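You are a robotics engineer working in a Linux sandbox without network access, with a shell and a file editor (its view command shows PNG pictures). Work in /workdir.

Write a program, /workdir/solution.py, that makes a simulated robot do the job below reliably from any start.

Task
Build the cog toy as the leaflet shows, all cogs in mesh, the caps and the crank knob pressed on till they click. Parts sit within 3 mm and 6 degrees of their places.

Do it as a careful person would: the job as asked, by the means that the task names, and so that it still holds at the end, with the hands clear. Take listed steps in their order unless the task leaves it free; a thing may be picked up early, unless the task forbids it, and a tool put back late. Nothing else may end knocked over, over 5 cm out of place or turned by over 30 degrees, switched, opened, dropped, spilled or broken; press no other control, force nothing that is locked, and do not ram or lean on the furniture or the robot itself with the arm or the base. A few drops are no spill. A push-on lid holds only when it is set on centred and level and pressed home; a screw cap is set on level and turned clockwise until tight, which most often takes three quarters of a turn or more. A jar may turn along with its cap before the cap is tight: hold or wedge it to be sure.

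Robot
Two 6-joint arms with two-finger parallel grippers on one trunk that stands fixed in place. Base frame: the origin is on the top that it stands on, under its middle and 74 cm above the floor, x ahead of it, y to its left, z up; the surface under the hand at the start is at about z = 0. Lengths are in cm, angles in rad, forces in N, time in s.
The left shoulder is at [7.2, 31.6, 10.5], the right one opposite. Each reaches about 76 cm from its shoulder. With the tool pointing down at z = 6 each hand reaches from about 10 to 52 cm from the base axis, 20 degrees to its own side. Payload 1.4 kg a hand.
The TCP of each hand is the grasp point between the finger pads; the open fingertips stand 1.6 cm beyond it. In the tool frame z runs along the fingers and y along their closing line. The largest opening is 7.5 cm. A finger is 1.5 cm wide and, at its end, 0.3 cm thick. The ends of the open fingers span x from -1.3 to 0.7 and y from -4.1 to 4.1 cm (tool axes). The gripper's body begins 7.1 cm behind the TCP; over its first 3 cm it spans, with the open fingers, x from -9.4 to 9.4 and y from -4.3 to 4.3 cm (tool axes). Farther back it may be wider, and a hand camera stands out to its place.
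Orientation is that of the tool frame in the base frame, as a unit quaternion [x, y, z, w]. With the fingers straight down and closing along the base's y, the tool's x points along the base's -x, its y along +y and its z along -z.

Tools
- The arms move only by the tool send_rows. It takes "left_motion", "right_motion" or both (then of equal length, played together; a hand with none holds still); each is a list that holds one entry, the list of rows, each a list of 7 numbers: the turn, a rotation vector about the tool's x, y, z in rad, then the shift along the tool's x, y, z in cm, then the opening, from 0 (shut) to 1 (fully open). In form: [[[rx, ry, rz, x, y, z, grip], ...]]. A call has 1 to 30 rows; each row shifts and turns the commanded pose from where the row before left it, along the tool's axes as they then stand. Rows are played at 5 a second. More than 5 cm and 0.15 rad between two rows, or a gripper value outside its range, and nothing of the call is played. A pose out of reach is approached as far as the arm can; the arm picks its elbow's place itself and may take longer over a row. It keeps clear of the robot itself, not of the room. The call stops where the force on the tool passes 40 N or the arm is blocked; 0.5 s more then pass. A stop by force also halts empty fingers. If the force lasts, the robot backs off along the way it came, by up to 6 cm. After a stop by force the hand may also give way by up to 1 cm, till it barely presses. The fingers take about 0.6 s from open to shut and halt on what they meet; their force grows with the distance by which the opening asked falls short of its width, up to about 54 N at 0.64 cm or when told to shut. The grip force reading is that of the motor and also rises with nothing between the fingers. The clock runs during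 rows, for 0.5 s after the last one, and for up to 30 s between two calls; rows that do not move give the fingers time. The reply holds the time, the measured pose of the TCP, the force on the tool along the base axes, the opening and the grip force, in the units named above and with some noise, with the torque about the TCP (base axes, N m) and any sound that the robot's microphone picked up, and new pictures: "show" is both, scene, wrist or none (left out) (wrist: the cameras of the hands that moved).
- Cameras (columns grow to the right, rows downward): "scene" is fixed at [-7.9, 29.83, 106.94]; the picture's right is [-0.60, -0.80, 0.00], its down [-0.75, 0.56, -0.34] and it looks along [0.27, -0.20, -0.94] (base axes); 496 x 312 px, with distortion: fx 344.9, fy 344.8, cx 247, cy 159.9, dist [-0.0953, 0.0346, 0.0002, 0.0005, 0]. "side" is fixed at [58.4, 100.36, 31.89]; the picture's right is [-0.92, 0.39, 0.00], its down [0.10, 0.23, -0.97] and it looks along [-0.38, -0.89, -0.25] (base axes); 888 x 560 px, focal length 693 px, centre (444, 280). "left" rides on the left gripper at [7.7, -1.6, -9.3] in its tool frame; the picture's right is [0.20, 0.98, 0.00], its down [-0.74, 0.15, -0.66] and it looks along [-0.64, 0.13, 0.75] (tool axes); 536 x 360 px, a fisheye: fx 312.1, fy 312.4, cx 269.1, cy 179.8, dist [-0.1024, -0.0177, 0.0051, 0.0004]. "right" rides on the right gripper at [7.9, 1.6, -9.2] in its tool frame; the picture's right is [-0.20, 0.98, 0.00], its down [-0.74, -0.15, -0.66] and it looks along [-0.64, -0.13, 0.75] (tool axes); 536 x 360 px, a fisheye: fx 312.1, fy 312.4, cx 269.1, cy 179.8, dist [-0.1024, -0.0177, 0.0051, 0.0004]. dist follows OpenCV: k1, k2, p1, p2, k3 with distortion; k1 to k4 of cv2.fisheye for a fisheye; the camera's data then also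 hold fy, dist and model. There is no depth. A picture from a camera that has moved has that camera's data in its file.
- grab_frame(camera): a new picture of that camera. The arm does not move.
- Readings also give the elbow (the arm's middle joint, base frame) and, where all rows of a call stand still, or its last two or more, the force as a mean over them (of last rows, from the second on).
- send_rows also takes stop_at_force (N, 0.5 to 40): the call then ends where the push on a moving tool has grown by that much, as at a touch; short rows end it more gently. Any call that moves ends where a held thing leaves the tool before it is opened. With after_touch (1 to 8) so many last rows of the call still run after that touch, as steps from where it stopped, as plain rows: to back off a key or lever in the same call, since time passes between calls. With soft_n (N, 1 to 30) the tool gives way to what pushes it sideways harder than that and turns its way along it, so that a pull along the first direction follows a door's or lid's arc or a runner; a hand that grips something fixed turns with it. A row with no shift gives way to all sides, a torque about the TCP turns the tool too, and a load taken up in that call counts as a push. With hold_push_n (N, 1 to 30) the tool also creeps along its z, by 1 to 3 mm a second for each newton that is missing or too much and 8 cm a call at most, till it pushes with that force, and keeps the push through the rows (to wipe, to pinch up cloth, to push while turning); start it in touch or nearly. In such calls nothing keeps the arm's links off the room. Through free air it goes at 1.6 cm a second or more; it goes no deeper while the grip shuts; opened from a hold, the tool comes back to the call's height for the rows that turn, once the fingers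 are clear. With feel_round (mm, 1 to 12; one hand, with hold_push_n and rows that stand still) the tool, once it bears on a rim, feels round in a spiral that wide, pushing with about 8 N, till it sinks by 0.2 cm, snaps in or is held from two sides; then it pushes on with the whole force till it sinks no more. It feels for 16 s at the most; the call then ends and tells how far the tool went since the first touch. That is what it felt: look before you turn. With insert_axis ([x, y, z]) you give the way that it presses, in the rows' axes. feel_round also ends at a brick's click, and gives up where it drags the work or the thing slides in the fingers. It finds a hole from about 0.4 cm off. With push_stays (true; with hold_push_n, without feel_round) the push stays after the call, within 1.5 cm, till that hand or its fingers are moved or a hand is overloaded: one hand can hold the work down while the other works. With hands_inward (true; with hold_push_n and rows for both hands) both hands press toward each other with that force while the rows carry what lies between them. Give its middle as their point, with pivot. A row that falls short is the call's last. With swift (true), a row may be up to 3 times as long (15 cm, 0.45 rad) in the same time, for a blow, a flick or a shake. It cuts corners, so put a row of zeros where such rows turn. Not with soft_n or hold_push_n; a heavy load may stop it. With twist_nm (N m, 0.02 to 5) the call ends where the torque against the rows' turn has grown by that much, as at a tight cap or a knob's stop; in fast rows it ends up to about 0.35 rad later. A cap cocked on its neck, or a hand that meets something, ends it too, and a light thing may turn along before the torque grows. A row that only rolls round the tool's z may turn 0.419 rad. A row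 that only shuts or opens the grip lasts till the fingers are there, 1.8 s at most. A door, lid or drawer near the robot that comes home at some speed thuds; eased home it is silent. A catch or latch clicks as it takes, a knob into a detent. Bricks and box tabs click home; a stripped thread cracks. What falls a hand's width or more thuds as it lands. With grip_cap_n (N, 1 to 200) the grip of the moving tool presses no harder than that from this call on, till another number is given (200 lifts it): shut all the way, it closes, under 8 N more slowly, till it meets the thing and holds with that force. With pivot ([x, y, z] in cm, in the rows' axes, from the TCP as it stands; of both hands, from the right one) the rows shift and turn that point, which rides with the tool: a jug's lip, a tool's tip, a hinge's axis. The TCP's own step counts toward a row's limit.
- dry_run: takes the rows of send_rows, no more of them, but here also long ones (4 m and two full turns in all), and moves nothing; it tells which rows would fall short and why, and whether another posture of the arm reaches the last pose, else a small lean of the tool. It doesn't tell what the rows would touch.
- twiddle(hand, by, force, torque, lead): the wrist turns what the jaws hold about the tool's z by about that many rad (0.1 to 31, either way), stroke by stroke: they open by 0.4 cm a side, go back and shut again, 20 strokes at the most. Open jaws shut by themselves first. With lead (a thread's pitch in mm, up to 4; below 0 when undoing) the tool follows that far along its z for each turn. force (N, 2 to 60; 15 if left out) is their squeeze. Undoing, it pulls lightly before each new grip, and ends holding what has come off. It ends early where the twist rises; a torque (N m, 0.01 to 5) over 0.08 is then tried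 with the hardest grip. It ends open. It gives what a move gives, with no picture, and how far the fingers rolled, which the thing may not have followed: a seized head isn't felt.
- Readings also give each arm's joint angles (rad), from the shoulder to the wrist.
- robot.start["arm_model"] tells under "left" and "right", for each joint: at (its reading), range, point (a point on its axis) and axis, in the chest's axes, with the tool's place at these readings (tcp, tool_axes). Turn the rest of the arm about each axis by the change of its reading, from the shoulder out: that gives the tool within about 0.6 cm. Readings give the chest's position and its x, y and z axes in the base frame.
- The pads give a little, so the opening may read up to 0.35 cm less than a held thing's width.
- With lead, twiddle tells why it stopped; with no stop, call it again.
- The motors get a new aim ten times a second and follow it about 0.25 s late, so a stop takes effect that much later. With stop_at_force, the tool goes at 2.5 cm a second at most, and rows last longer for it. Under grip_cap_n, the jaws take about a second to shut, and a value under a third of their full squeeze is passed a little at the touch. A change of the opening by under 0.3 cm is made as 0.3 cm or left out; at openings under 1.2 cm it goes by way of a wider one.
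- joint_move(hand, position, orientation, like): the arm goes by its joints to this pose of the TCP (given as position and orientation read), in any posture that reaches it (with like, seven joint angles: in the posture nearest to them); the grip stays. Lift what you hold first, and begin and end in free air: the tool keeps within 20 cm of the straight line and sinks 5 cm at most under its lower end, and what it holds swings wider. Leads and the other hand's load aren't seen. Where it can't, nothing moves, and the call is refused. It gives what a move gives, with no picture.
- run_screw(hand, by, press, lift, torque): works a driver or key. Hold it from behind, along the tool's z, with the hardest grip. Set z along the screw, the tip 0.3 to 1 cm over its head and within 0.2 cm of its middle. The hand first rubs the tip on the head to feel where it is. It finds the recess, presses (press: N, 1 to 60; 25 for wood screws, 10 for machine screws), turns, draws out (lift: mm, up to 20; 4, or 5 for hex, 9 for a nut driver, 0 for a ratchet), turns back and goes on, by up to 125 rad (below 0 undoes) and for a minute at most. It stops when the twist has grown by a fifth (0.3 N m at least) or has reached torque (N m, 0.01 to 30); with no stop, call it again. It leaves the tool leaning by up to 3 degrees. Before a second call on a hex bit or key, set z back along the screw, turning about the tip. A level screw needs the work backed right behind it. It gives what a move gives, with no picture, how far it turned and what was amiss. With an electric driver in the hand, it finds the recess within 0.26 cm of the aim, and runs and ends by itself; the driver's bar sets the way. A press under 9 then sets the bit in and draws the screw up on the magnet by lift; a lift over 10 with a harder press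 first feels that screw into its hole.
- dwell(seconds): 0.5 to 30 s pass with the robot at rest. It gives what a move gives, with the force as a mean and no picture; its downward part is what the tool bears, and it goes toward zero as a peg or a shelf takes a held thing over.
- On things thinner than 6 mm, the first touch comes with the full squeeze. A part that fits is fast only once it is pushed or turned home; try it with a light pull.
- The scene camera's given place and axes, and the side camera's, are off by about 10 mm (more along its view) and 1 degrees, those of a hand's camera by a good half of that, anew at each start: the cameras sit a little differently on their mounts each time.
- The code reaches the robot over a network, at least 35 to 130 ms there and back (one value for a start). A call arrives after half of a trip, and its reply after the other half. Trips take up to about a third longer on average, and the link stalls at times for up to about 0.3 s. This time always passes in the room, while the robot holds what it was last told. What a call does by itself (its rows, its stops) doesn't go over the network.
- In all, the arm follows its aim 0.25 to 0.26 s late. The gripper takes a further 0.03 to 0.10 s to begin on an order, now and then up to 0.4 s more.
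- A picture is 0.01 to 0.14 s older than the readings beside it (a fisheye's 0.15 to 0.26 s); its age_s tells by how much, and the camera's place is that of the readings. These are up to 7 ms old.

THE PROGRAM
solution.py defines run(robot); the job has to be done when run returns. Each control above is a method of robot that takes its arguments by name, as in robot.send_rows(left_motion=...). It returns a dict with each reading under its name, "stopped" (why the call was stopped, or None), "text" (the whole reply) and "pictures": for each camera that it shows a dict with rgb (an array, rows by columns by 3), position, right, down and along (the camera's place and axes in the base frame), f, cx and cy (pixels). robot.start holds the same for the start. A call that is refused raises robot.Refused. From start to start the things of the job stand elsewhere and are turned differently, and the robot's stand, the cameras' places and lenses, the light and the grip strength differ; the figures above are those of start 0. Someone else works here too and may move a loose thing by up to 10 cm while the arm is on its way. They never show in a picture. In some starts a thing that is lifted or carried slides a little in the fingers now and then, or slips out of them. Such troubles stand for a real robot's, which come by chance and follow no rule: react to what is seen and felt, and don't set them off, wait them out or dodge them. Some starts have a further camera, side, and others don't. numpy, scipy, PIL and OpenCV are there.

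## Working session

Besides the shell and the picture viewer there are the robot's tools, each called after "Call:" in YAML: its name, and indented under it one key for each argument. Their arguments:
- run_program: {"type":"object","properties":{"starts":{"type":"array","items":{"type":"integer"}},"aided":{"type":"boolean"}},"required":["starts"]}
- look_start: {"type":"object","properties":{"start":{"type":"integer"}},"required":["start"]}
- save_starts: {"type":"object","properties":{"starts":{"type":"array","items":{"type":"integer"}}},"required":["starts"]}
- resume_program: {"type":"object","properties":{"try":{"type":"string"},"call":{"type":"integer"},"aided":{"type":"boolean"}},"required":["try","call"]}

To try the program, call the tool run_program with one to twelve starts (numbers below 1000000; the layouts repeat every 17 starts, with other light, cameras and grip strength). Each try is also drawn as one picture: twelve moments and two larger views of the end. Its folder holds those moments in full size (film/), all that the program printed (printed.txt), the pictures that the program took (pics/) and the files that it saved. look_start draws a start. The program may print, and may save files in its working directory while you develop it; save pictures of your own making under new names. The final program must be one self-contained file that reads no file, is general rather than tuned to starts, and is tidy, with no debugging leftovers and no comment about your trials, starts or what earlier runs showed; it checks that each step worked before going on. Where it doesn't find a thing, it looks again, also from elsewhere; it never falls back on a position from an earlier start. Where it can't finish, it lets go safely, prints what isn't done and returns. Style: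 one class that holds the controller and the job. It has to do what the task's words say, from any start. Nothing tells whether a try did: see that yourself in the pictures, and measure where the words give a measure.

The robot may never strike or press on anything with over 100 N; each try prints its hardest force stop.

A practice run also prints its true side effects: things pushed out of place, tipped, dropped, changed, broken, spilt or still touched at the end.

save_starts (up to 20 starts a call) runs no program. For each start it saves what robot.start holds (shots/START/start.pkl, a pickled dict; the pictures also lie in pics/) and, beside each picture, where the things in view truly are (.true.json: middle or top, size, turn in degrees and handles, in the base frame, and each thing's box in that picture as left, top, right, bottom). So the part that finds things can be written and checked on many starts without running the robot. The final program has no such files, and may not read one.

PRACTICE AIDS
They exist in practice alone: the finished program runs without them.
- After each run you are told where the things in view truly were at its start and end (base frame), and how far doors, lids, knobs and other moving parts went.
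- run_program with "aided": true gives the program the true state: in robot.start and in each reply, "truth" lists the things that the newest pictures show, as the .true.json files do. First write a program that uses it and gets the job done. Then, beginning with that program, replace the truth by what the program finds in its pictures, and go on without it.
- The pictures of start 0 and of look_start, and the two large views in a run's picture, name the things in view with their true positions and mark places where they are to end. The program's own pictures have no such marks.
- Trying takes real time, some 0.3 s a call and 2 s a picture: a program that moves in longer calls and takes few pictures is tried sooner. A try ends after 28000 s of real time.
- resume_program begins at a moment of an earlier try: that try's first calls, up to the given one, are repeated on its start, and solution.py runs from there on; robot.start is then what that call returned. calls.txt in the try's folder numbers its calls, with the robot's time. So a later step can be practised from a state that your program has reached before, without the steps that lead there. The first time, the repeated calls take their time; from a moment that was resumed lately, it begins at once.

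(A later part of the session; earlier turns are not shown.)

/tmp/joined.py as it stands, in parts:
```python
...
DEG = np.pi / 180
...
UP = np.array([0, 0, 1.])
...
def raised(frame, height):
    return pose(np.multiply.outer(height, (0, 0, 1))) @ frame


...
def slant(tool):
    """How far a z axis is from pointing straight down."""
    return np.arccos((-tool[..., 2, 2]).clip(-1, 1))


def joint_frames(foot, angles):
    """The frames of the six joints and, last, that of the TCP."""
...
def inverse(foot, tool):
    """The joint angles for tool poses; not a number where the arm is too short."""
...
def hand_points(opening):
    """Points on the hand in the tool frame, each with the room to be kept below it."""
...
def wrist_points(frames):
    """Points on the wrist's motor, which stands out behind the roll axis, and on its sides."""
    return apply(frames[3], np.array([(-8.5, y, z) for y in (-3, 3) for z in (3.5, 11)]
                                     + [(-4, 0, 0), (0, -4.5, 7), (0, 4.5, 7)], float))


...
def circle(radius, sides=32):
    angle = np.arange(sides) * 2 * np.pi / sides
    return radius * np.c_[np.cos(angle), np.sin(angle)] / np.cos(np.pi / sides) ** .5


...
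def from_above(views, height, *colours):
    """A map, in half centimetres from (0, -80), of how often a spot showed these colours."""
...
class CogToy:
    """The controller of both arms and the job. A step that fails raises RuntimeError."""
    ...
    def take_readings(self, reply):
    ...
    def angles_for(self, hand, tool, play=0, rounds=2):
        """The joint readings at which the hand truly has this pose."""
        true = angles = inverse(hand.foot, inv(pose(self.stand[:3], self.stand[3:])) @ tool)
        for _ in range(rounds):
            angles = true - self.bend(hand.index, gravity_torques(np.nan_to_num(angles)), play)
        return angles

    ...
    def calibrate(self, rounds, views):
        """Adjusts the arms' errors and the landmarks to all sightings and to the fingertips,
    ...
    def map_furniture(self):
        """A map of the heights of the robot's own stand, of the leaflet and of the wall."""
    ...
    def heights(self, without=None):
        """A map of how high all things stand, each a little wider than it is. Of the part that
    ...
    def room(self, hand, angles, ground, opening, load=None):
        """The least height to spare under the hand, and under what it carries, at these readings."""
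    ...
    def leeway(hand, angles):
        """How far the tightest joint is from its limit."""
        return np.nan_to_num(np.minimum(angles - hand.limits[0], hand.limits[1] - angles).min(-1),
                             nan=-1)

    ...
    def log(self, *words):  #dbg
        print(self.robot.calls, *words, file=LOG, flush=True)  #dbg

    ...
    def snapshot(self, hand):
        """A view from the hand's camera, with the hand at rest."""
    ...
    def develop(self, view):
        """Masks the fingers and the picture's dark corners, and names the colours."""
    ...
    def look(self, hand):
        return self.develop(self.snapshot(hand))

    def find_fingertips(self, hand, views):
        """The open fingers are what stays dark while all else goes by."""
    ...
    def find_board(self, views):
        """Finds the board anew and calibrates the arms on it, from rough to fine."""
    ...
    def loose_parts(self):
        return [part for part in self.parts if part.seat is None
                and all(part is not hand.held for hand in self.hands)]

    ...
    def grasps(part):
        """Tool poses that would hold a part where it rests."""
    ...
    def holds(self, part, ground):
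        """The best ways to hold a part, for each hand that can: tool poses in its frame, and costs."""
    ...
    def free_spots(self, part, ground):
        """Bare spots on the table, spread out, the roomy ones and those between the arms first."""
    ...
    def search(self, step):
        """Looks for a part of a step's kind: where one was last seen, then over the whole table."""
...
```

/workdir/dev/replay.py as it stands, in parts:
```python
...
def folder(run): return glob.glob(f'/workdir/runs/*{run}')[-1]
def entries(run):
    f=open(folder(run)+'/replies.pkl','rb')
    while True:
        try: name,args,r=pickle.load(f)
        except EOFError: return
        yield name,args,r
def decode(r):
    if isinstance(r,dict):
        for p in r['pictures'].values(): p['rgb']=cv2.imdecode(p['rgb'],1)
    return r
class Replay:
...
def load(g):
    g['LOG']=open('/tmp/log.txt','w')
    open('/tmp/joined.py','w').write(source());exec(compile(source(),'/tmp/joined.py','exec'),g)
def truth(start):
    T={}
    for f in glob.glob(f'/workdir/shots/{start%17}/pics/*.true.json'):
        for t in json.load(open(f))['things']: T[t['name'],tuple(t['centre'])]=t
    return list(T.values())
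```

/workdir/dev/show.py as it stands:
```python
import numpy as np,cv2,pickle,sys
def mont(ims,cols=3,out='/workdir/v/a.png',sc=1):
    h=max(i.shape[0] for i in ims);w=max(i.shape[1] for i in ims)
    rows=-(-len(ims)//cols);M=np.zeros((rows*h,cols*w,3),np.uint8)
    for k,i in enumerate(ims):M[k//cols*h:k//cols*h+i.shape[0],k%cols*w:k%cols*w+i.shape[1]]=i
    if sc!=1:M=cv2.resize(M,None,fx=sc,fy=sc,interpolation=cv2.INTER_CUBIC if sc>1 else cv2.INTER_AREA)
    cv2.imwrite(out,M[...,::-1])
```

View /workdir/v/a.png

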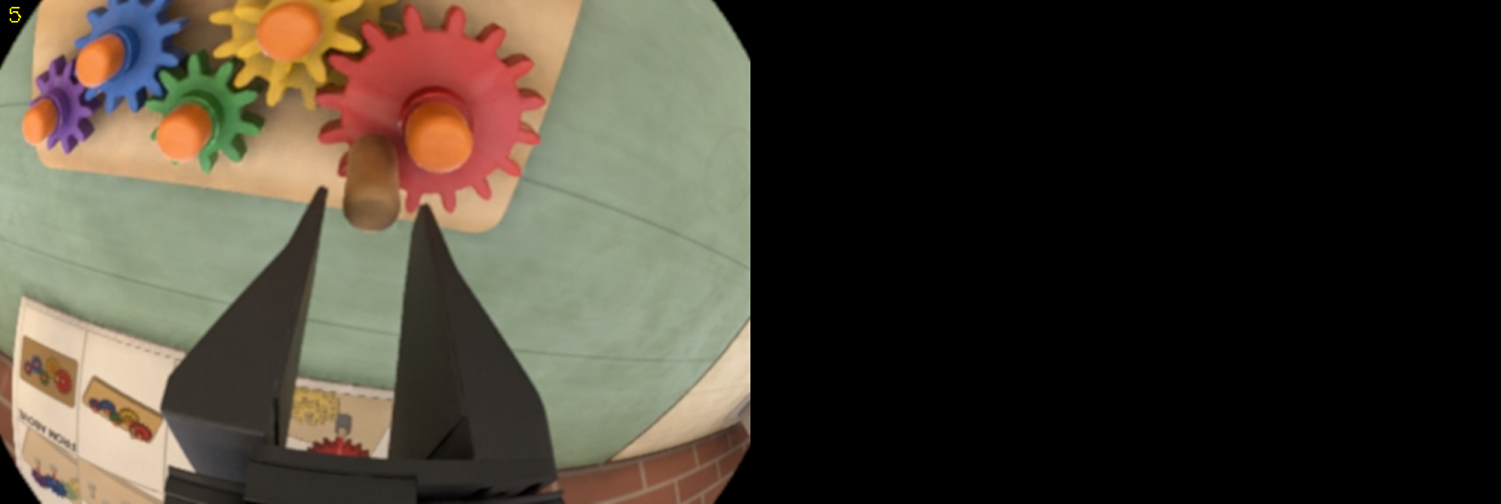

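```bash
cd /workdir/dev
cat > t_self.py <<'E'
from replay import *
import re,collections
load(globals())
D=pickle.load(open('/workdir/runs/013_start3/dry.pkl','rb'))
st=pickle.load(open('/workdir/shots/3/start.pkl','rb'));job=CogToy(Record(start=st))
def lab(t):
    if 'every row' in t:return 'ok'
    why=re.search(r'\(row \d+: ([^;]*);',t).group(1)[:30]
    return ('alt ' if 'another posture' in t else 'no ')+why
L=[lab(d[4]) for d in D]
if __name__=='__main__':
    for own in (0,1):print(own,collections.Counter(l for l,d in zip(L,D) if d[1]==own))
    print(collections.Counter(re.search(r'short: ([^(]*)',d[4]).group(1) for d in D if 'short' in d[4]))
    print(st['arm_model']['left']['point'],[h.foot for h in job.hands])
E
python t_self.py
```

```text
0 Counter({'ok': 596, "no the arm would meet the robot's": 358, "alt the arm would meet the robot's": 179, 'no joint 6 at its end (1 is at th': 44, 'alt joint 6 at its end (1 is at th': 43, 'alt joint 4 at its end (1 is at th': 13, 'no the arm would meet the other a': 12, 'alt joint 4, 6 at its end (1 is at': 8, 'alt the arm would meet the other a': 1, 'no joint 4 at its end (1 is at th': 1})
1 Counter({"no the arm would meet the robot's": 802, 'ok': 500, "alt the arm would meet the robot's": 79, 'alt joint 4 at its end (1 is at th': 5, 'alt joint 6 at its end (1 is at th': 3, 'no joint 4 at its end (1 is at th': 3, 'no joint 6 at its end (1 is at th': 3, 'alt joint 4, 6 at its end (1 is at': 1})
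Counter({'row 3 ': 1555})
[[6.0, 30.0, -4.09], [8.0, 29.98, 0.0], [8.0, 29.98, 0.0], [19.21, 29.9, 23.91], [44.4, 29.7, 25.13], [48.11, 29.68, 17.61], [44.05, 29.69, 14.21]] [array([ 6.01, 29.99,  0.  ]), array([  6.01, -30.01,   0.  ])]
```

```bash
cd /workdir/dev; cat > t_self2.py <<'E'
from t_self import *
from scipy.optimize import minimize
keep=[i for i,l in enumerate(L) if l=='ok' or 'meet the robot' in l]
y=np.array([0 if L[i].startswith('no') else 1 for i in keep]);w=np.array([.3 if L[i].startswith('alt') else 1 for i in keep])
own=np.array([D[i][1] for i in keep]);left=np.array([D[i][0]=='left' for i in keep]);T=np.array([D[i][2] for i in keep]);G=np.array([D[i][3] for i in keep])*7.5
foot=np.where(left[:,None],job.hands[0].foot,job.hands[1].foot);Q=inverse(foot,T);F=joint_frames(foot,Q)
def seg(P,a,b):
    a=np.broadcast_to(a,(len(P),3))[:,None];b=np.broadcast_to(b,(len(P),3))[:,None];d=b-a
    t=(((P-a)*d).sum(-1)/(d*d).sum(-1)).clip(0,1);return norm(P-a-t[...,None]*d,axis=-1)
mast=np.array([-np.sin(22*DEG),0,np.cos(22*DEG)])
def dists(P):
    sh=F[1][:,:3,3];el=F[2][:,:3,3]
    return np.stack([seg(P,(0,0,-5),(0,0,4.)),seg(P,(0,0,4),(0,0,10.5)),seg(P,(0,0,10.5),np.array((0,0,10.5))+60*mast),seg(P,foot-5*UP,foot+5*UP),seg(P,sh-.1*UP,sh),seg(P,sh,el)],-1)
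HP=np.array([hand_points(g)[:,:3] for g in G]);P=HP@T[:,:3,:3].transpose(0,2,1)+T[:,None,:3,3]
W=wrist_points(F)
if __name__=='__main__':
    n=HP.shape[1];groups=[np.flatnonzero(HP[0,:n-12,2]>-1.4),np.flatnonzero(HP[0,:n-12,2]<=-1.4),np.arange(n-12,n-3),np.arange(n-3,n)]
    d=dists(P);X=np.stack([d[:,g].min(1) for g in groups]+[dists(W).min(1)],1)
    print('2% quantile of ok distance, groups x capsules');print(np.percentile(X[(y==1)&(w==1)],.5,axis=0))
    def f(p,T=.3):
        m=(X-p[:5,None]-p[5:]).reshape(len(X),-1);m=-T*np.log(np.exp(-m/T).sum(1));return m
    def loss(p):return (w*np.logaddexp(0,-(2*y-1)*f(p)/.3).clip(0,6)).sum()+.01*(p[:5]**2).sum()
    r=minimize(loss,np.r_[np.ones(5),5,3.5,2,3.3,3.3,3]);print(r.x,r.fun);m=f(r.x)
    for o in (0,1):print(o,'false ok',((m>0)&(y==0)&(own==o)).sum(),'false no',((m<0)&(y==1)&(w==1)&(own==o)).sum(),(own==o).sum())
E
python t_self2.py
```

```text
2% quantile of ok distance, groups x capsules
[[ 4.93  4.42  4.87  6.54  4.86  4.87]
 [ 3.73  1.7   1.73  6.57  3.61  3.64]
 [ 4.65  2.1   1.84  6.01  2.62  1.51]
 [ 7.28  3.93  3.14 10.51  7.03  6.99]
 [10.08  4.76  2.37 17.67 12.89 12.89]]
[-1.03  0.39 -0.2  -0.11  0.94  4.25  0.85  1.46  7.8  -0.32  3.14] 1047.7681271505423
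0 false ok 96 false no 37 1133
1 false ok 77 false no 85 1381
```

```bash
cd /workdir/dev; cat > t_self3.py <<'E'
from t_self2 import *
from show import *
ims=[]
ok=(y==1)&(w==1);n=HP.shape[1]
def plot(groups,x0,z0):
    im=np.full((500,500,3),255,np.uint8)
    for k in range(-20,40,5):
        cv2.line(im,(int((k-x0)*16),0),(int((k-x0)*16),500),(210,210,210) if k else (0,0,0));cv2.line(im,(0,500-int((k-z0)*16)),(500,500-int((k-z0)*16)),(210,210,210) if k else (0,0,0))
    for (a,b),c in groups:
        for u,v in zip(a.ravel(),b.ravel()):cv2.circle(im,(int((u-x0)*16),500-int((v-z0)*16)),1,c,-1)
    return im
parts=[(P[:,:n-12],(0,0,0)),(P[:,n-12:n-3],(255,0,0)),(P[:,n-3:],(0,160,0)),(W,(0,0,255))]
ims.append(plot([((norm(p[ok][...,:2],axis=-1),p[ok][...,2]),c) for p,c in parts],-1,-1))
ims.append(plot([((p[ok][...,0][np.abs(p[ok][...,1])<2.5],p[ok][...,2][np.abs(p[ok][...,1])<2.5]),c) for p,c in parts],-12,-1))
R=inv(F[0]);loc=[(p@R[:,:3,:3].transpose(0,2,1)+R[:,None,:3,3]+(0,0,10.51),c) for p,c in parts]
ims.append(plot([((norm(p[ok][...,:2],axis=-1),p[ok][...,2]),c) for p,c in loc],-1,-1))
ims.append(plot([((p[ok][...,0][np.abs(p[ok][...,1])<2.5],p[ok][...,2][np.abs(p[ok][...,1])<2.5]),c) for p,c in loc],-5,-1))
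mont(ims,2)
E
python t_self3.py
```

```text
(no output)
```

View /workdir/v/a.png

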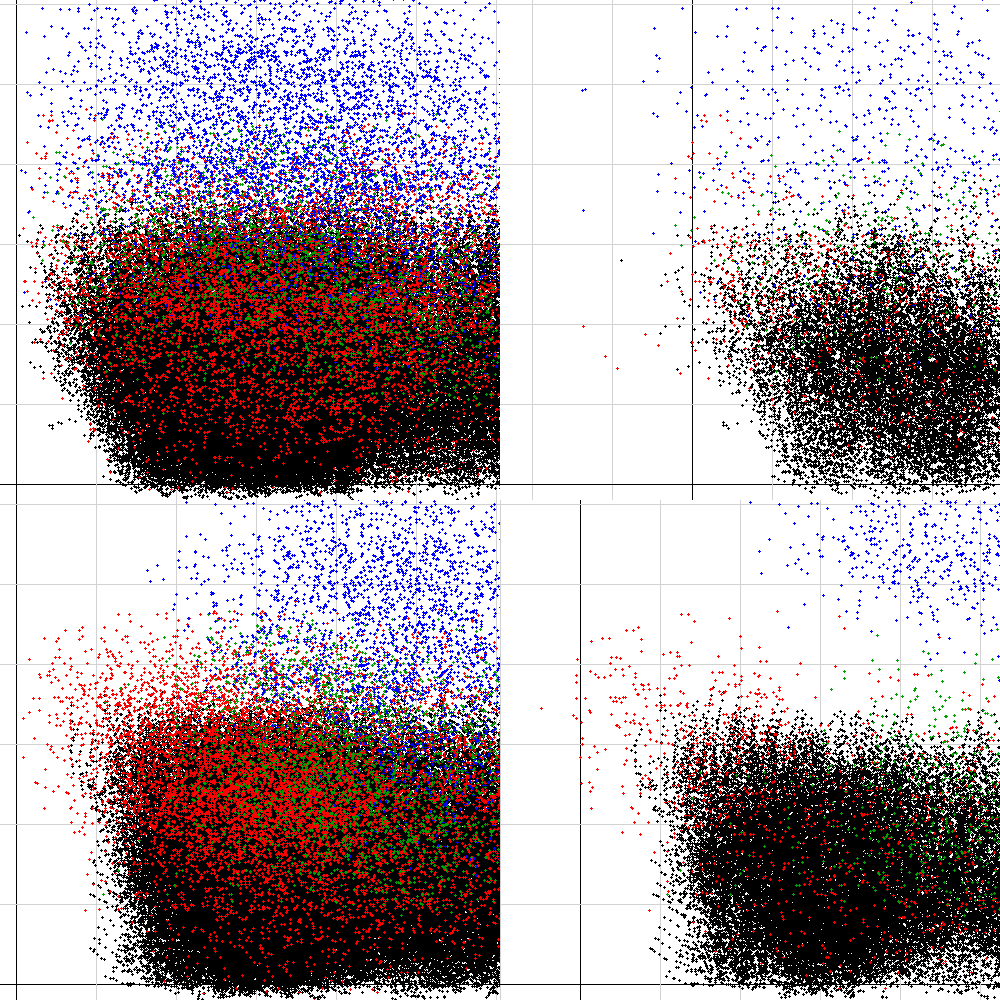

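```bash
cd /workdir/dev; cat > t_self4.py <<'E'
from t_self2 import *
# hand: spheres in tool frame (x,y,z,r); body: spheres in base / link-1 / link-2 frames
rng=np.random.default_rng(int(sys.argv[1]))
hand0=np.array([(0,0,0,2),(0,0,-4,3),(-4,0,-6,3),(4,0,-8,3),(0,0,-10,4),(0,0,-16,4),(-4,0,-17,4.)])+rng.normal(0,.5,(7,4))
body0=np.array([(0,0,2,5),(0,0,8,4),(-2,0,16,2),(-5,0,24,2),(0,0,-8,4),(2,0,0,4),(0,0,8,3),(0,0,16,3.)])+rng.normal(0,.5,(8,4))
BF=[np.eye(4)+0*F[0]]*4+[F[0]]*2+[F[1]]*2
R=np.stack([inv(b)@T for b in BF],1)
def model_(p,grad=False,Ts=.25):
    h=p[:28].reshape(7,4);b=p[28:].reshape(8,4)
    d=np.einsum('nbij,hj->nbhi',R[...,:3,:3],h[:,:3])+R[:,:,None,:3,3]-b[None,:,None,:3]
    n=norm(d,axis=-1);m=n-h[:,3]-b[:,3,None];e=np.exp(-(m-m.min((1,2),keepdims=True))/Ts);s=e.sum((1,2));out=m.min((1,2))-Ts*np.log(s)
    if not grad:return out,m
    z=-(2*y-1)*out/.25;l=np.logaddexp(0,z);loss=(w*8*np.tanh(l/8)).sum();g=w*(1-np.tanh(l/8)**2)/(1+np.exp(-z))*-(2*y-1)/.25
    a=e/s[:,None,None]*g[:,None,None];u=d/n[...,None]*a[...,None]
    gh=np.c_[np.einsum('nbhi,nbij->hj',u,R[...,:3,:3]),-a.sum((0,1))];gb=np.c_[-u.sum((0,2)),-a.sum((0,2))]
    q=p-p0;return loss+.03*q@q,np.r_[gh.ravel(),gb.ravel()]+.06*q
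p0=np.r_[hand0.ravel(),body0.ravel()]
r=minimize(model_,p0,args=(True,),jac=True,method='L-BFGS-B',options=dict(maxiter=400));m,M=model_(r.x)
print(r.fun);print(r.x[:28].reshape(7,4));print(r.x[28:].reshape(8,4))
for o in (0,1):print(o,'false ok',((m>0)&(y==0)&(own==o)).sum(),'false no',((m<0)&(y==1)&(w==1)&(own==o)).sum(),(own==o).sum())
near=np.abs(m)<1;print(np.bincount(M[near].reshape(near.sum(),-1).argmin(1),minlength=56).reshape(8,7))
E
python t_self4.py 0 2>/dev/null; python t_self4.py 1 2>/dev/null
```

```text
766.9781050570944
[[ -1.48  -1.47  -0.45   2.01]
 [ -0.91   0.43  -1.99   3.21]
 [ -6.01   0.55  -9.46   6.07]
 [  7.98   0.42  -9.75   2.99]
 [ -2.55   0.02  -7.84   6.55]
 [  4.66  -1.56 -17.45   4.77]
 [ -6.62  -0.81 -19.26   5.42]]
[[ -0.91   0.23   1.76   5.52]
 [-12.84  -2.13  -0.02  11.21]
 [ -2.18  -1.31  14.94   1.52]
 [ -8.2    0.6   28.43   4.26]
 [  1.45   0.57  -9.75   5.13]
 [  4.75   0.13  -1.25   2.11]
 [ -0.43   1.23   5.29   3.64]
 [  0.2    0.35  15.42   2.65]]
0 false ok 58 false no 18 1133
1 false ok 68 false no 71 1381
[[ 17  14  14  15  19   0   0]
 [  2   2  11  14   6   0   0]
 [  0   0  24  17  18  20   4]
 [  0   0   0   0   0   7  12]
 [  1   0   0   2   0   0   0]
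 [ 11  19  11  44 186   8   0]
 [  0   0   0  62   0   8   0]
 [  0   0   0   0   0   0   0]]
771.2024662828167
[[ -0.28  -0.49   2.25   1.62]
 [ -1.69   0.08  -4.63   5.53]
 [ -5.61   0.04  -7.87   6.18]
 [  9.16   0.49  -9.34   2.39]
 [ -2.34  -0.    -8.47   6.75]
 [  4.79  -1.77 -17.86   5.27]
 [ -7.21  -1.19 -19.8    5.55]]
[[ -2.06  -0.22   4.38   4.76]
 [-14.21  -1.78   1.    10.15]
 [ -2.6   -1.22  15.03   1.49]
 [ -8.42   0.52  29.85   4.06]
 [  0.63  -0.24  -8.18   4.3 ]
 [  3.42   0.2   -2.67   3.35]
 [ -1.43   1.68   5.4    4.07]
 [  0.4    0.01  15.46   2.73]]
0 false ok 55 false no 15 1133
1 false ok 74 false no 75 1381
[[  2  37  39  15  19   1   0]
 [  0   0   9   8   0   1   0]
 [  0   1  15  11  13  20   3]
 [  0   0   0   0   0   5  11]
 [  0   0   0   0   0   0   0]
 [ 10  95  27  37 106   8   0]
 [  0   0   0  50   0  14   0]
 [  0   0   0   0   0   0   0]]
```

```bash
cd /workdir/dev; cat > st.py <<'E'
from replay import *
from show import *
import itertools,time
load(globals())
def state(run,call):
    job=CogToy(Record(start=decode(next(entries(run))[2]),calls=call,Refused=Refused))
    vars(job).update(pickle.load(open(f'{folder(run)}/state_{call}.pkl','rb')));job.furniture=job.map_furniture();return job
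def view_at(job,run,call,last={}):
    for i,(n,a,r) in enumerate(itertools.islice(entries(run),call+1)):
        if isinstance(r,dict) and 'left_position' in r and i>job.robot.calls:
            job.take_readings(decode(r) if i==call else r)
    job.robot.calls=call
    hand=[h for h in job.hands if h.name in job.reply['pictures']][0];return job.look(hand)
E
python - <<'E'
from st import *
job=state('012_start9',248)
for p in job.loose_parts():
    print(p.kind,p.pose,p.odd,p.looks);g=job.heights(without=p);print([(h.name,len(c),c.min()) for h,_,c in job.holds(p,g)],len(job.free_spots(p,g)))
    h=job.hands[1];T=job.grasps(p);q=job.angles_for(h,T);l=job.leeway(h,q);l2=job.leeway(h,job.angles_for(h,raised(T,3.5)));ok=l>-.1
    print(np.c_[l[ok]/DEG,l2[ok]/DEG,job.room(h,q[ok],g,3.4),slant(T[ok])/DEG,q[ok]/DEG][::3])
E
python - <<'E'
from replay import *
load(globals())
R=[]
for s in range(17):
    for t in truth(s):
        c=np.array(t['centre'])
        if t['name'] not in('leaflet','cog board'):R.append((min(norm(c[:2]-(6,30)),norm(c[:2]-(6,-30))),norm(c[:2]),s,*c[:2],t['size'][0]/2))
R=np.array(R);print(R[R[:,0].argsort()][:12]);print(R[R[:,1].argsort()][:8]);print(R[R[:,0].argsort()][-5:]);print(R[:,3:5].min(0),R[:,3:5].max(0))
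E
```

```text
knob [[  0.    -0.79   0.61  41.04]
 [  0.    -0.61  -0.79 -33.44]
 [  1.     0.    -0.     0.77]
 [  0.     0.     0.     1.  ]] False 3.8333333
[('right', 21, np.float64(0.05879659452844435))] 20
[[   1.94   -4.94    0.02   25.04  -15.36   52.19   63.28   86.06  -13.33   32.31]
 [  -2.2    -2.23    0.02   24.96   11.85   10.79  127.93   29.69   23.37 -120.2 ]
 [  15.11    8.07    0.01   12.04  -13.56   42.32   75.06   72.89   -6.38   36.11]
 [  28.25   21.06    0.01    0.04  -10.48   32.39   88.47   59.75    0.86   39.8 ]
 [  38.13   30.75    0.02    9.96   -7.4    25.09   98.31   49.87    7.76   42.45]
 [  47.72   40.11    0.02   19.96   -3.88   18.85  107.42   40.28   15.43   44.65]
 [  57.34   49.44    0.02   29.96    0.04   13.84  115.92   30.66   23.85   46.3 ]
 [  53.46   56.17    0.02   36.96    2.96   11.19  121.54   23.68   30.13   47.01]
 [  48.1    51.35    0.02   43.96    5.96    9.34  126.9    16.25   36.66   47.24]]
[[  8.35  32.42   2.    14.3  -29.1    1.  ]
 [  8.78  26.34   2.    11.9   23.5    1.  ]
 [  8.81  33.18  11.    14.8  -29.7    1.05]
 [  9.36  27.25  14.    13.1   23.9    1.05]
 [ 10.01  33.65  10.    16.   -29.6    1.  ]
 [ 10.57  24.13   9.    11.7  -21.1    1.05]
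 [ 11.21  28.07   6.    15.2   23.6    3.4 ]
 [ 11.29  37.52   9.    16.7   33.6    1.  ]
 [ 11.62  28.35  10.    15.7   23.6    1.05]
 [ 12.54  28.61   9.    16.6   23.3    1.  ]
 [ 12.8   26.    11.    15.2   21.1    3.4 ]
 [ 12.85  28.7   12.    16.9  -23.2    2.9 ]]
[[29.58  8.22  8.    8.2   0.5   1.05]
 [21.38  9.66  0.    4.2   8.7   1.  ]
 [22.86 10.47  6.    7.6   7.2   1.  ]
 [21.94 10.97  5.    7.4  -8.1   1.  ]
 [26.93 11.86  1.   11.3  -3.6   3.9 ]
 [29.4  11.96 12.   11.9   1.2   4.4 ]
 [19.81 13.69 10.    8.9  10.4   3.4 ]
 [24.55 13.91  6.   12.4  -6.3   3.9 ]]
[[ 53.64  75.23   6.    55.4  -50.9    2.9 ]
 [ 53.9   66.68   7.    59.9  -29.3    2.9 ]
 [ 56.1   54.53  14.    54.5   -1.8    1.  ]
 [ 61.59  79.27   6.    66.   -43.9    4.4 ]
 [ 61.74  71.84   6.    67.5  -24.6    1.05]]
[  0.6 -61.6] [67.5 61.8]
```

```bash
cd /workdir/dev; python - <<'E'
from replay import *
from show import *
load(globals())
ims=[]
for s in range(17):
    st=pickle.load(open(f'/workdir/shots/{s}/start.pkl','rb'));p=st['pictures']['scene']
    y,x=np.mgrid[110:-110:-.8,-20:100:.8];P=np.dstack([x,y,0*x])-p['position'];C=P@np.array([p['right'],p['down'],p['along']]).T
    uv=C[...,:2]/C[...,2:];r2=(uv**2).sum(-1,keepdims=True);uv=uv*(1+p['dist'][0]*r2+p['dist'][1]*r2**2)*p['f']+(p['cx'],p['cy'])
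    im=cv2.remap(p['rgb'],np.float32(uv),None,cv2.INTER_LINEAR);im=np.ascontiguousarray(im)
    for yy in (-70,70):cv2.line(im,(0,int((110-yy)/.8)),(150,int((110-yy)/.8)),(255,0,0))
    cv2.putText(im,str(s),(2,12),0,.45,(255,255,0));ims.append(im)
mont(ims,9,sc=1.1)
E
```

```text
(no output)
```

View /workdir/v/a.png

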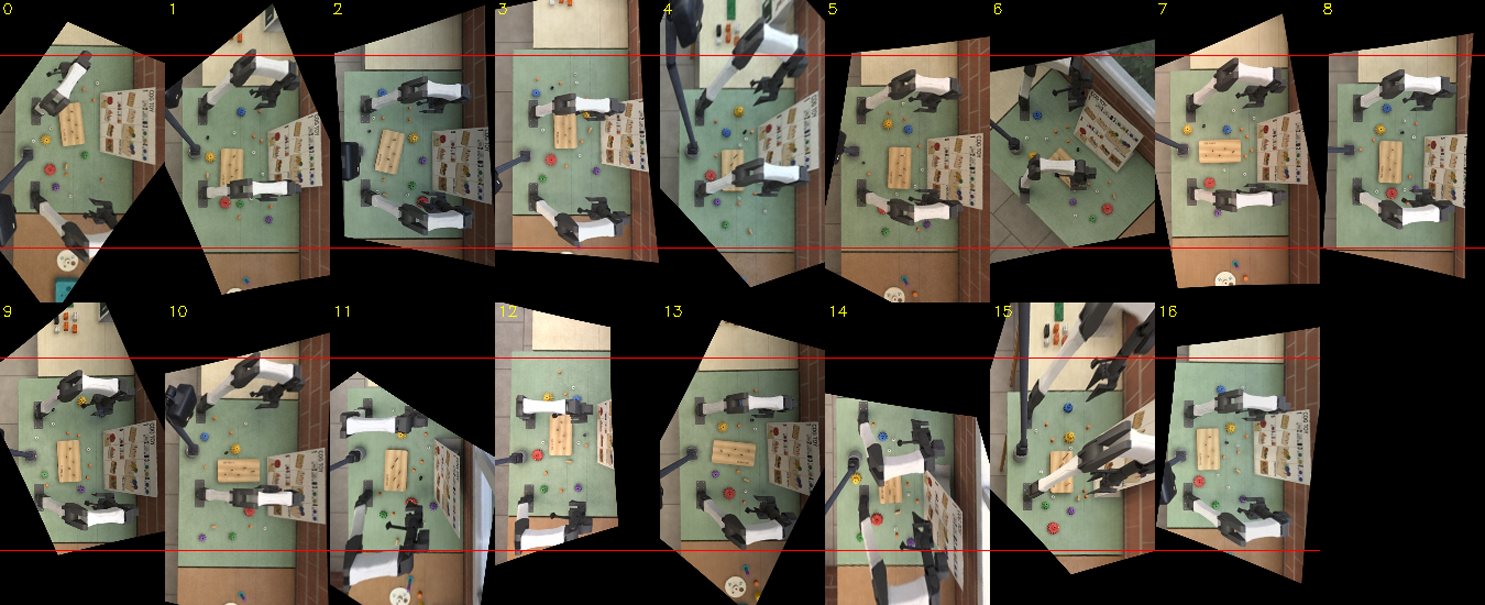

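```bash
cd /workdir/dev; cat > t_mat.py <<'E'
from st import *
ims=[]
for run in sys.argv[1:]:
    job=CogToy(Replay(run));views=[];job.park=lambda h:0
    for i,(n,a,r) in enumerate(itertools.islice(entries(run),26)):
        if i and isinstance(r,dict) and 'left_position' in r:
            job.take_readings(decode(r) if r['pictures'] else r)
            if r['pictures'] and len(views)<22:views.append(job.snapshot([h for h in job.hands if h.name in r['pictures']][0]))
    for h in job.hands:job.find_fingertips(h,[v for v in views if v.hand is h])
    job.calibrate(3,views);C=[]
    for v in views:job.develop(v);C.append(v.hand.chroma)
    job.find_board(views)
    print(run,np.array(C).T)
    im=np.dstack([from_above(views,0,'wood'),from_above(views,0,'table'),from_above(views,0,'white')]);ims.append(cv2.resize(np.uint8(im*255)[::-1],None,fx=1.4,fy=1.4))
mont(ims,6)
E
python t_mat.py 012_start3 012_start4 012_start9 007_start6 007_start22 007_start24
```

```text
012_start3 [[-0.08 -0.09 -0.09 -0.09 -0.09 -0.08 -0.07 -0.07 -0.07 -0.09 -0.09 -0.03 -0.06 -0.07 -0.07 -0.07 -0.07 -0.06 -0.06 -0.06 -0.07 -0.06]
 [-0.18 -0.19 -0.19 -0.2  -0.2  -0.18 -0.2  -0.2  -0.2  -0.2  -0.17 -0.21 -0.18 -0.18 -0.17 -0.17 -0.17 -0.17 -0.17 -0.17 -0.17 -0.16]]
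012_start4 [[ 0.02  0.02  0.02  0.02  0.02  0.01  0.01 -0.02  0.01  0.03  0.02 -0.1  -0.11 -0.12 -0.12 -0.12 -0.11 -0.11 -0.1  -0.11 -0.12 -0.11]
 [-0.13 -0.15 -0.15 -0.1  -0.1  -0.09 -0.08 -0.09 -0.07 -0.15 -0.14 -0.17 -0.17 -0.18 -0.18 -0.18 -0.18 -0.18 -0.17 -0.17 -0.17 -0.16]]
012_start9 [[-0.13 -0.15 -0.14 -0.15 -0.15 -0.14 -0.14 -0.14 -0.14 -0.15 -0.15 -0.1  -0.11 -0.12 -0.12 -0.12 -0.11 -0.1  -0.11 -0.11 -0.12 -0.11]
 [-0.2  -0.2  -0.19 -0.19 -0.19 -0.2  -0.2  -0.21 -0.2  -0.19 -0.19 -0.2  -0.19 -0.19 -0.19 -0.19 -0.2  -0.2  -0.2  -0.2  -0.19 -0.18]]
007_start6 [[-0.09 -0.08 -0.09 -0.1  -0.1  -0.09 -0.08 -0.08 -0.08 -0.09 -0.08 -0.08 -0.08 -0.08 -0.09 -0.09 -0.09 -0.09 -0.09 -0.09 -0.1  -0.09]
 [-0.25 -0.25 -0.23 -0.23 -0.23 -0.21 -0.22 -0.23 -0.23 -0.24 -0.24 -0.23 -0.23 -0.24 -0.24 -0.24 -0.23 -0.23 -0.24 -0.23 -0.23 -0.22]]
007_start22 [[-0.06 -0.07 -0.07 -0.07 -0.07 -0.06 -0.06 -0.06 -0.06 -0.07 -0.06 -0.07 -0.07 -0.07 -0.08 -0.07 -0.07 -0.07 -0.07 -0.07 -0.08 -0.07]
 [-0.27 -0.27 -0.27 -0.27 -0.27 -0.26 -0.28 -0.28 -0.28 -0.27 -0.26 -0.21 -0.2  -0.21 -0.22 -0.22 -0.2  -0.2  -0.2  -0.2  -0.21 -0.19]]
007_start24 [[-0.11 -0.12 -0.12 -0.12 -0.12 -0.12 -0.11 -0.11 -0.11 -0.12 -0.12 -0.14 -0.15 -0.16 -0.17 -0.17 -0.16 -0.15 -0.15 -0.16 -0.17 -0.16]
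 [-0.17 -0.17 -0.18 -0.18 -0.18 -0.18 -0.17 -0.18 -0.17 -0.18 -0.17 -0.15 -0.15 -0.15 -0.15 -0.15 -0.15 -0.15 -0.15 -0.14 -0.15 -0.14]]
```

View /workdir/v/a.png

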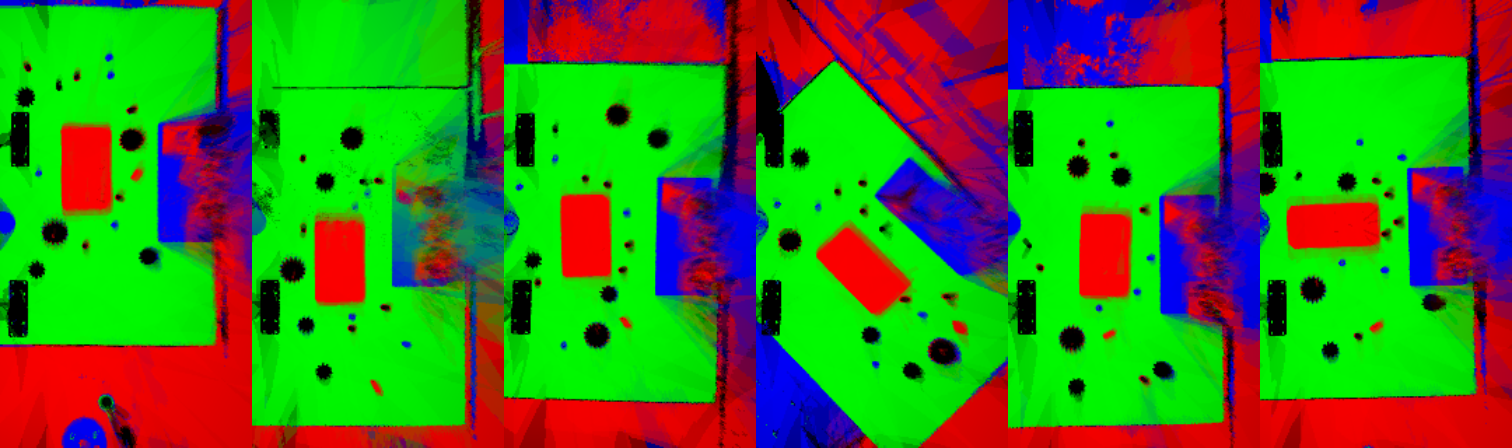

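```bash
cd /workdir/dev; python - <<'E'
s=open('t_self4.py').read()
s=s.replace("hand0=np.array([(0,0,0,2),(0,0,-4,3),(-4,0,-6,3),(4,0,-8,3),(0,0,-10,4),(0,0,-16,4),(-4,0,-17,4.)])+rng.normal(0,.5,(7,4))","hand0=np.array([(-1,0,-1.5,3),(-2.5,0,-8,6.6),(-6,0,-8.5,6),(8.5,0,-9.5,2.7),(4.7,0,-17.6,5),(-7,0,-19.5,5.5)])+rng.normal(0,.5,(6,4))*(1,0,1,1)")
s=s.replace("body0=np.array([(0,0,2,5),(0,0,8,4),(-2,0,16,2),(-5,0,24,2),(0,0,-8,4),(2,0,0,4),(0,0,8,3),(0,0,16,3.)])+rng.normal(0,.5,(8,4))","body0=np.array([(-1,0,2,5.5),(-13,0,0,10.5),(-2.3,0,15,1.5),(-8.3,0,29,4),(1,0,-9,4.7),(4,0,-2,2.7),(-.8,0,5.3,3.8),(0,0,15.4,2.7)])+rng.normal(0,.5,(8,4))*(1,0,1,1)")
s=s.replace('28','24').replace('(7,4)','(6,4)').replace('56','48').replace('(8,7)','(8,6)').replace("np.r_[gh.ravel(),gb.ravel()]+.06*q","(np.r_[gh.ravel(),gb.ravel()]+.06*q)*np.tile((1,0,1,1),14)").replace('Ts=.25','Ts=.08')
s+="for a in np.arange(-2,2.1,.5):k=(m>a-.25)&(m<a+.25)&(w==1);print(a,[round(y[k&(own==o)].mean(),2) for o in (0,1)],end=' | ')\n"
open('t_self5.py','w').write(s)
E
python t_self5.py 0 2>/dev/null; python t_self5.py 1 2>/dev/null
```

```text
793.4192432303487
[[ -1.32   0.    -1.83   3.27]
 [ -2.68   0.    -7.34   6.1 ]
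 [ -6.71   0.    -9.28   5.33]
 [  7.64   0.    -9.52   2.42]
 [  1.8    0.   -17.33   6.77]
 [ -7.57   0.   -19.94   6.23]]
[[ -1.26   0.     2.61   5.66]
 [-13.82   0.     1.41  10.7 ]
 [ -1.44   0.    13.61   1.77]
 [ -9.87   0.    30.87   5.01]
 [  0.38   0.    -8.32   5.1 ]
 [  4.65   0.    -1.38   2.59]
 [  0.79   0.     4.85   3.44]
 [ -0.     0.    14.76   2.9 ]]
0 false ok 66 false no 19 1133
1 false ok 72 false no 76 1381
[[ 29  32   9   7   0   0]
 [  0   6   7  10   1   0]
 [  0  13  25  23  28   2]
 [  0   0   0   0   6  12]
 [  0   0   0   0   0   0]
 [ 31 176   8  36   9   0]
 [  0   0   0  57  21   0]
 [  0   0   0   0   0   0]]
-2.0 [np.float64(0.0), np.float64(0.02)] | -1.5 [np.float64(0.0), np.float64(0.06)] | -1.0 [np.float64(0.06), np.float64(0.19)] | -0.5 [np.float64(0.16), np.float64(0.43)] | 0.0 [np.float64(0.4), np.float64(0.51)] | 0.5 [np.float64(0.59), np.float64(0.72)] | 1.0 [np.float64(0.86), np.float64(0.73)] | 1.5 [np.float64(0.97), np.float64(0.87)] | 2.0 [np.float64(0.89), np.float64(0.98)] | 797.3866459169012
[[ -1.25   0.    -1.83   3.35]
 [ -2.64   0.    -7.64   6.31]
 [ -6.82   0.    -9.63   5.53]
 [  7.61   0.    -9.78   2.76]
 [  3.13   0.   -16.38   5.62]
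 [ -6.8    0.   -18.08   6.47]]
[[ -1.14   0.     2.23   5.72]
 [-13.89   0.     1.98  10.13]
 [ -1.61   0.    14.19   1.54]
 [ -9.35   0.    28.33   4.67]
 [  0.39   0.    -9.04   4.23]
 [  4.78   0.    -1.22   2.31]
 [  0.65   0.     5.24   3.24]
 [  0.37   0.    15.84   2.16]]
0 false ok 65 false no 20 1133
1 false ok 69 false no 74 1381
[[ 29  33   4  14   1   0]
 [  0   6   5  10   0   1]
 [  0  13  23  18  18   5]
 [  0   0   0   0   5  13]
 [  0   0   0   0   0   0]
 [ 30 183   8  39   8   0]
 [  0   1   0  59   9   0]
 [  0   0   0   0   0   0]]
-2.0 [np.float64(0.0), np.float64(0.02)] | -1.5 [np.float64(0.03), np.float64(0.07)] | -1.0 [np.float64(0.06), np.float64(0.2)] | -0.5 [np.float64(0.23), np.float64(0.42)] | 0.0 [np.float64(0.32), np.float64(0.52)] | 0.5 [np.float64(0.58), np.float64(0.68)] | 1.0 [np.float64(0.85), np.float64(0.74)] | 1.5 [np.float64(0.95), np.float64(0.86)] | 2.0 [np.float64(0.89), np.float64(0.98)] | 
```

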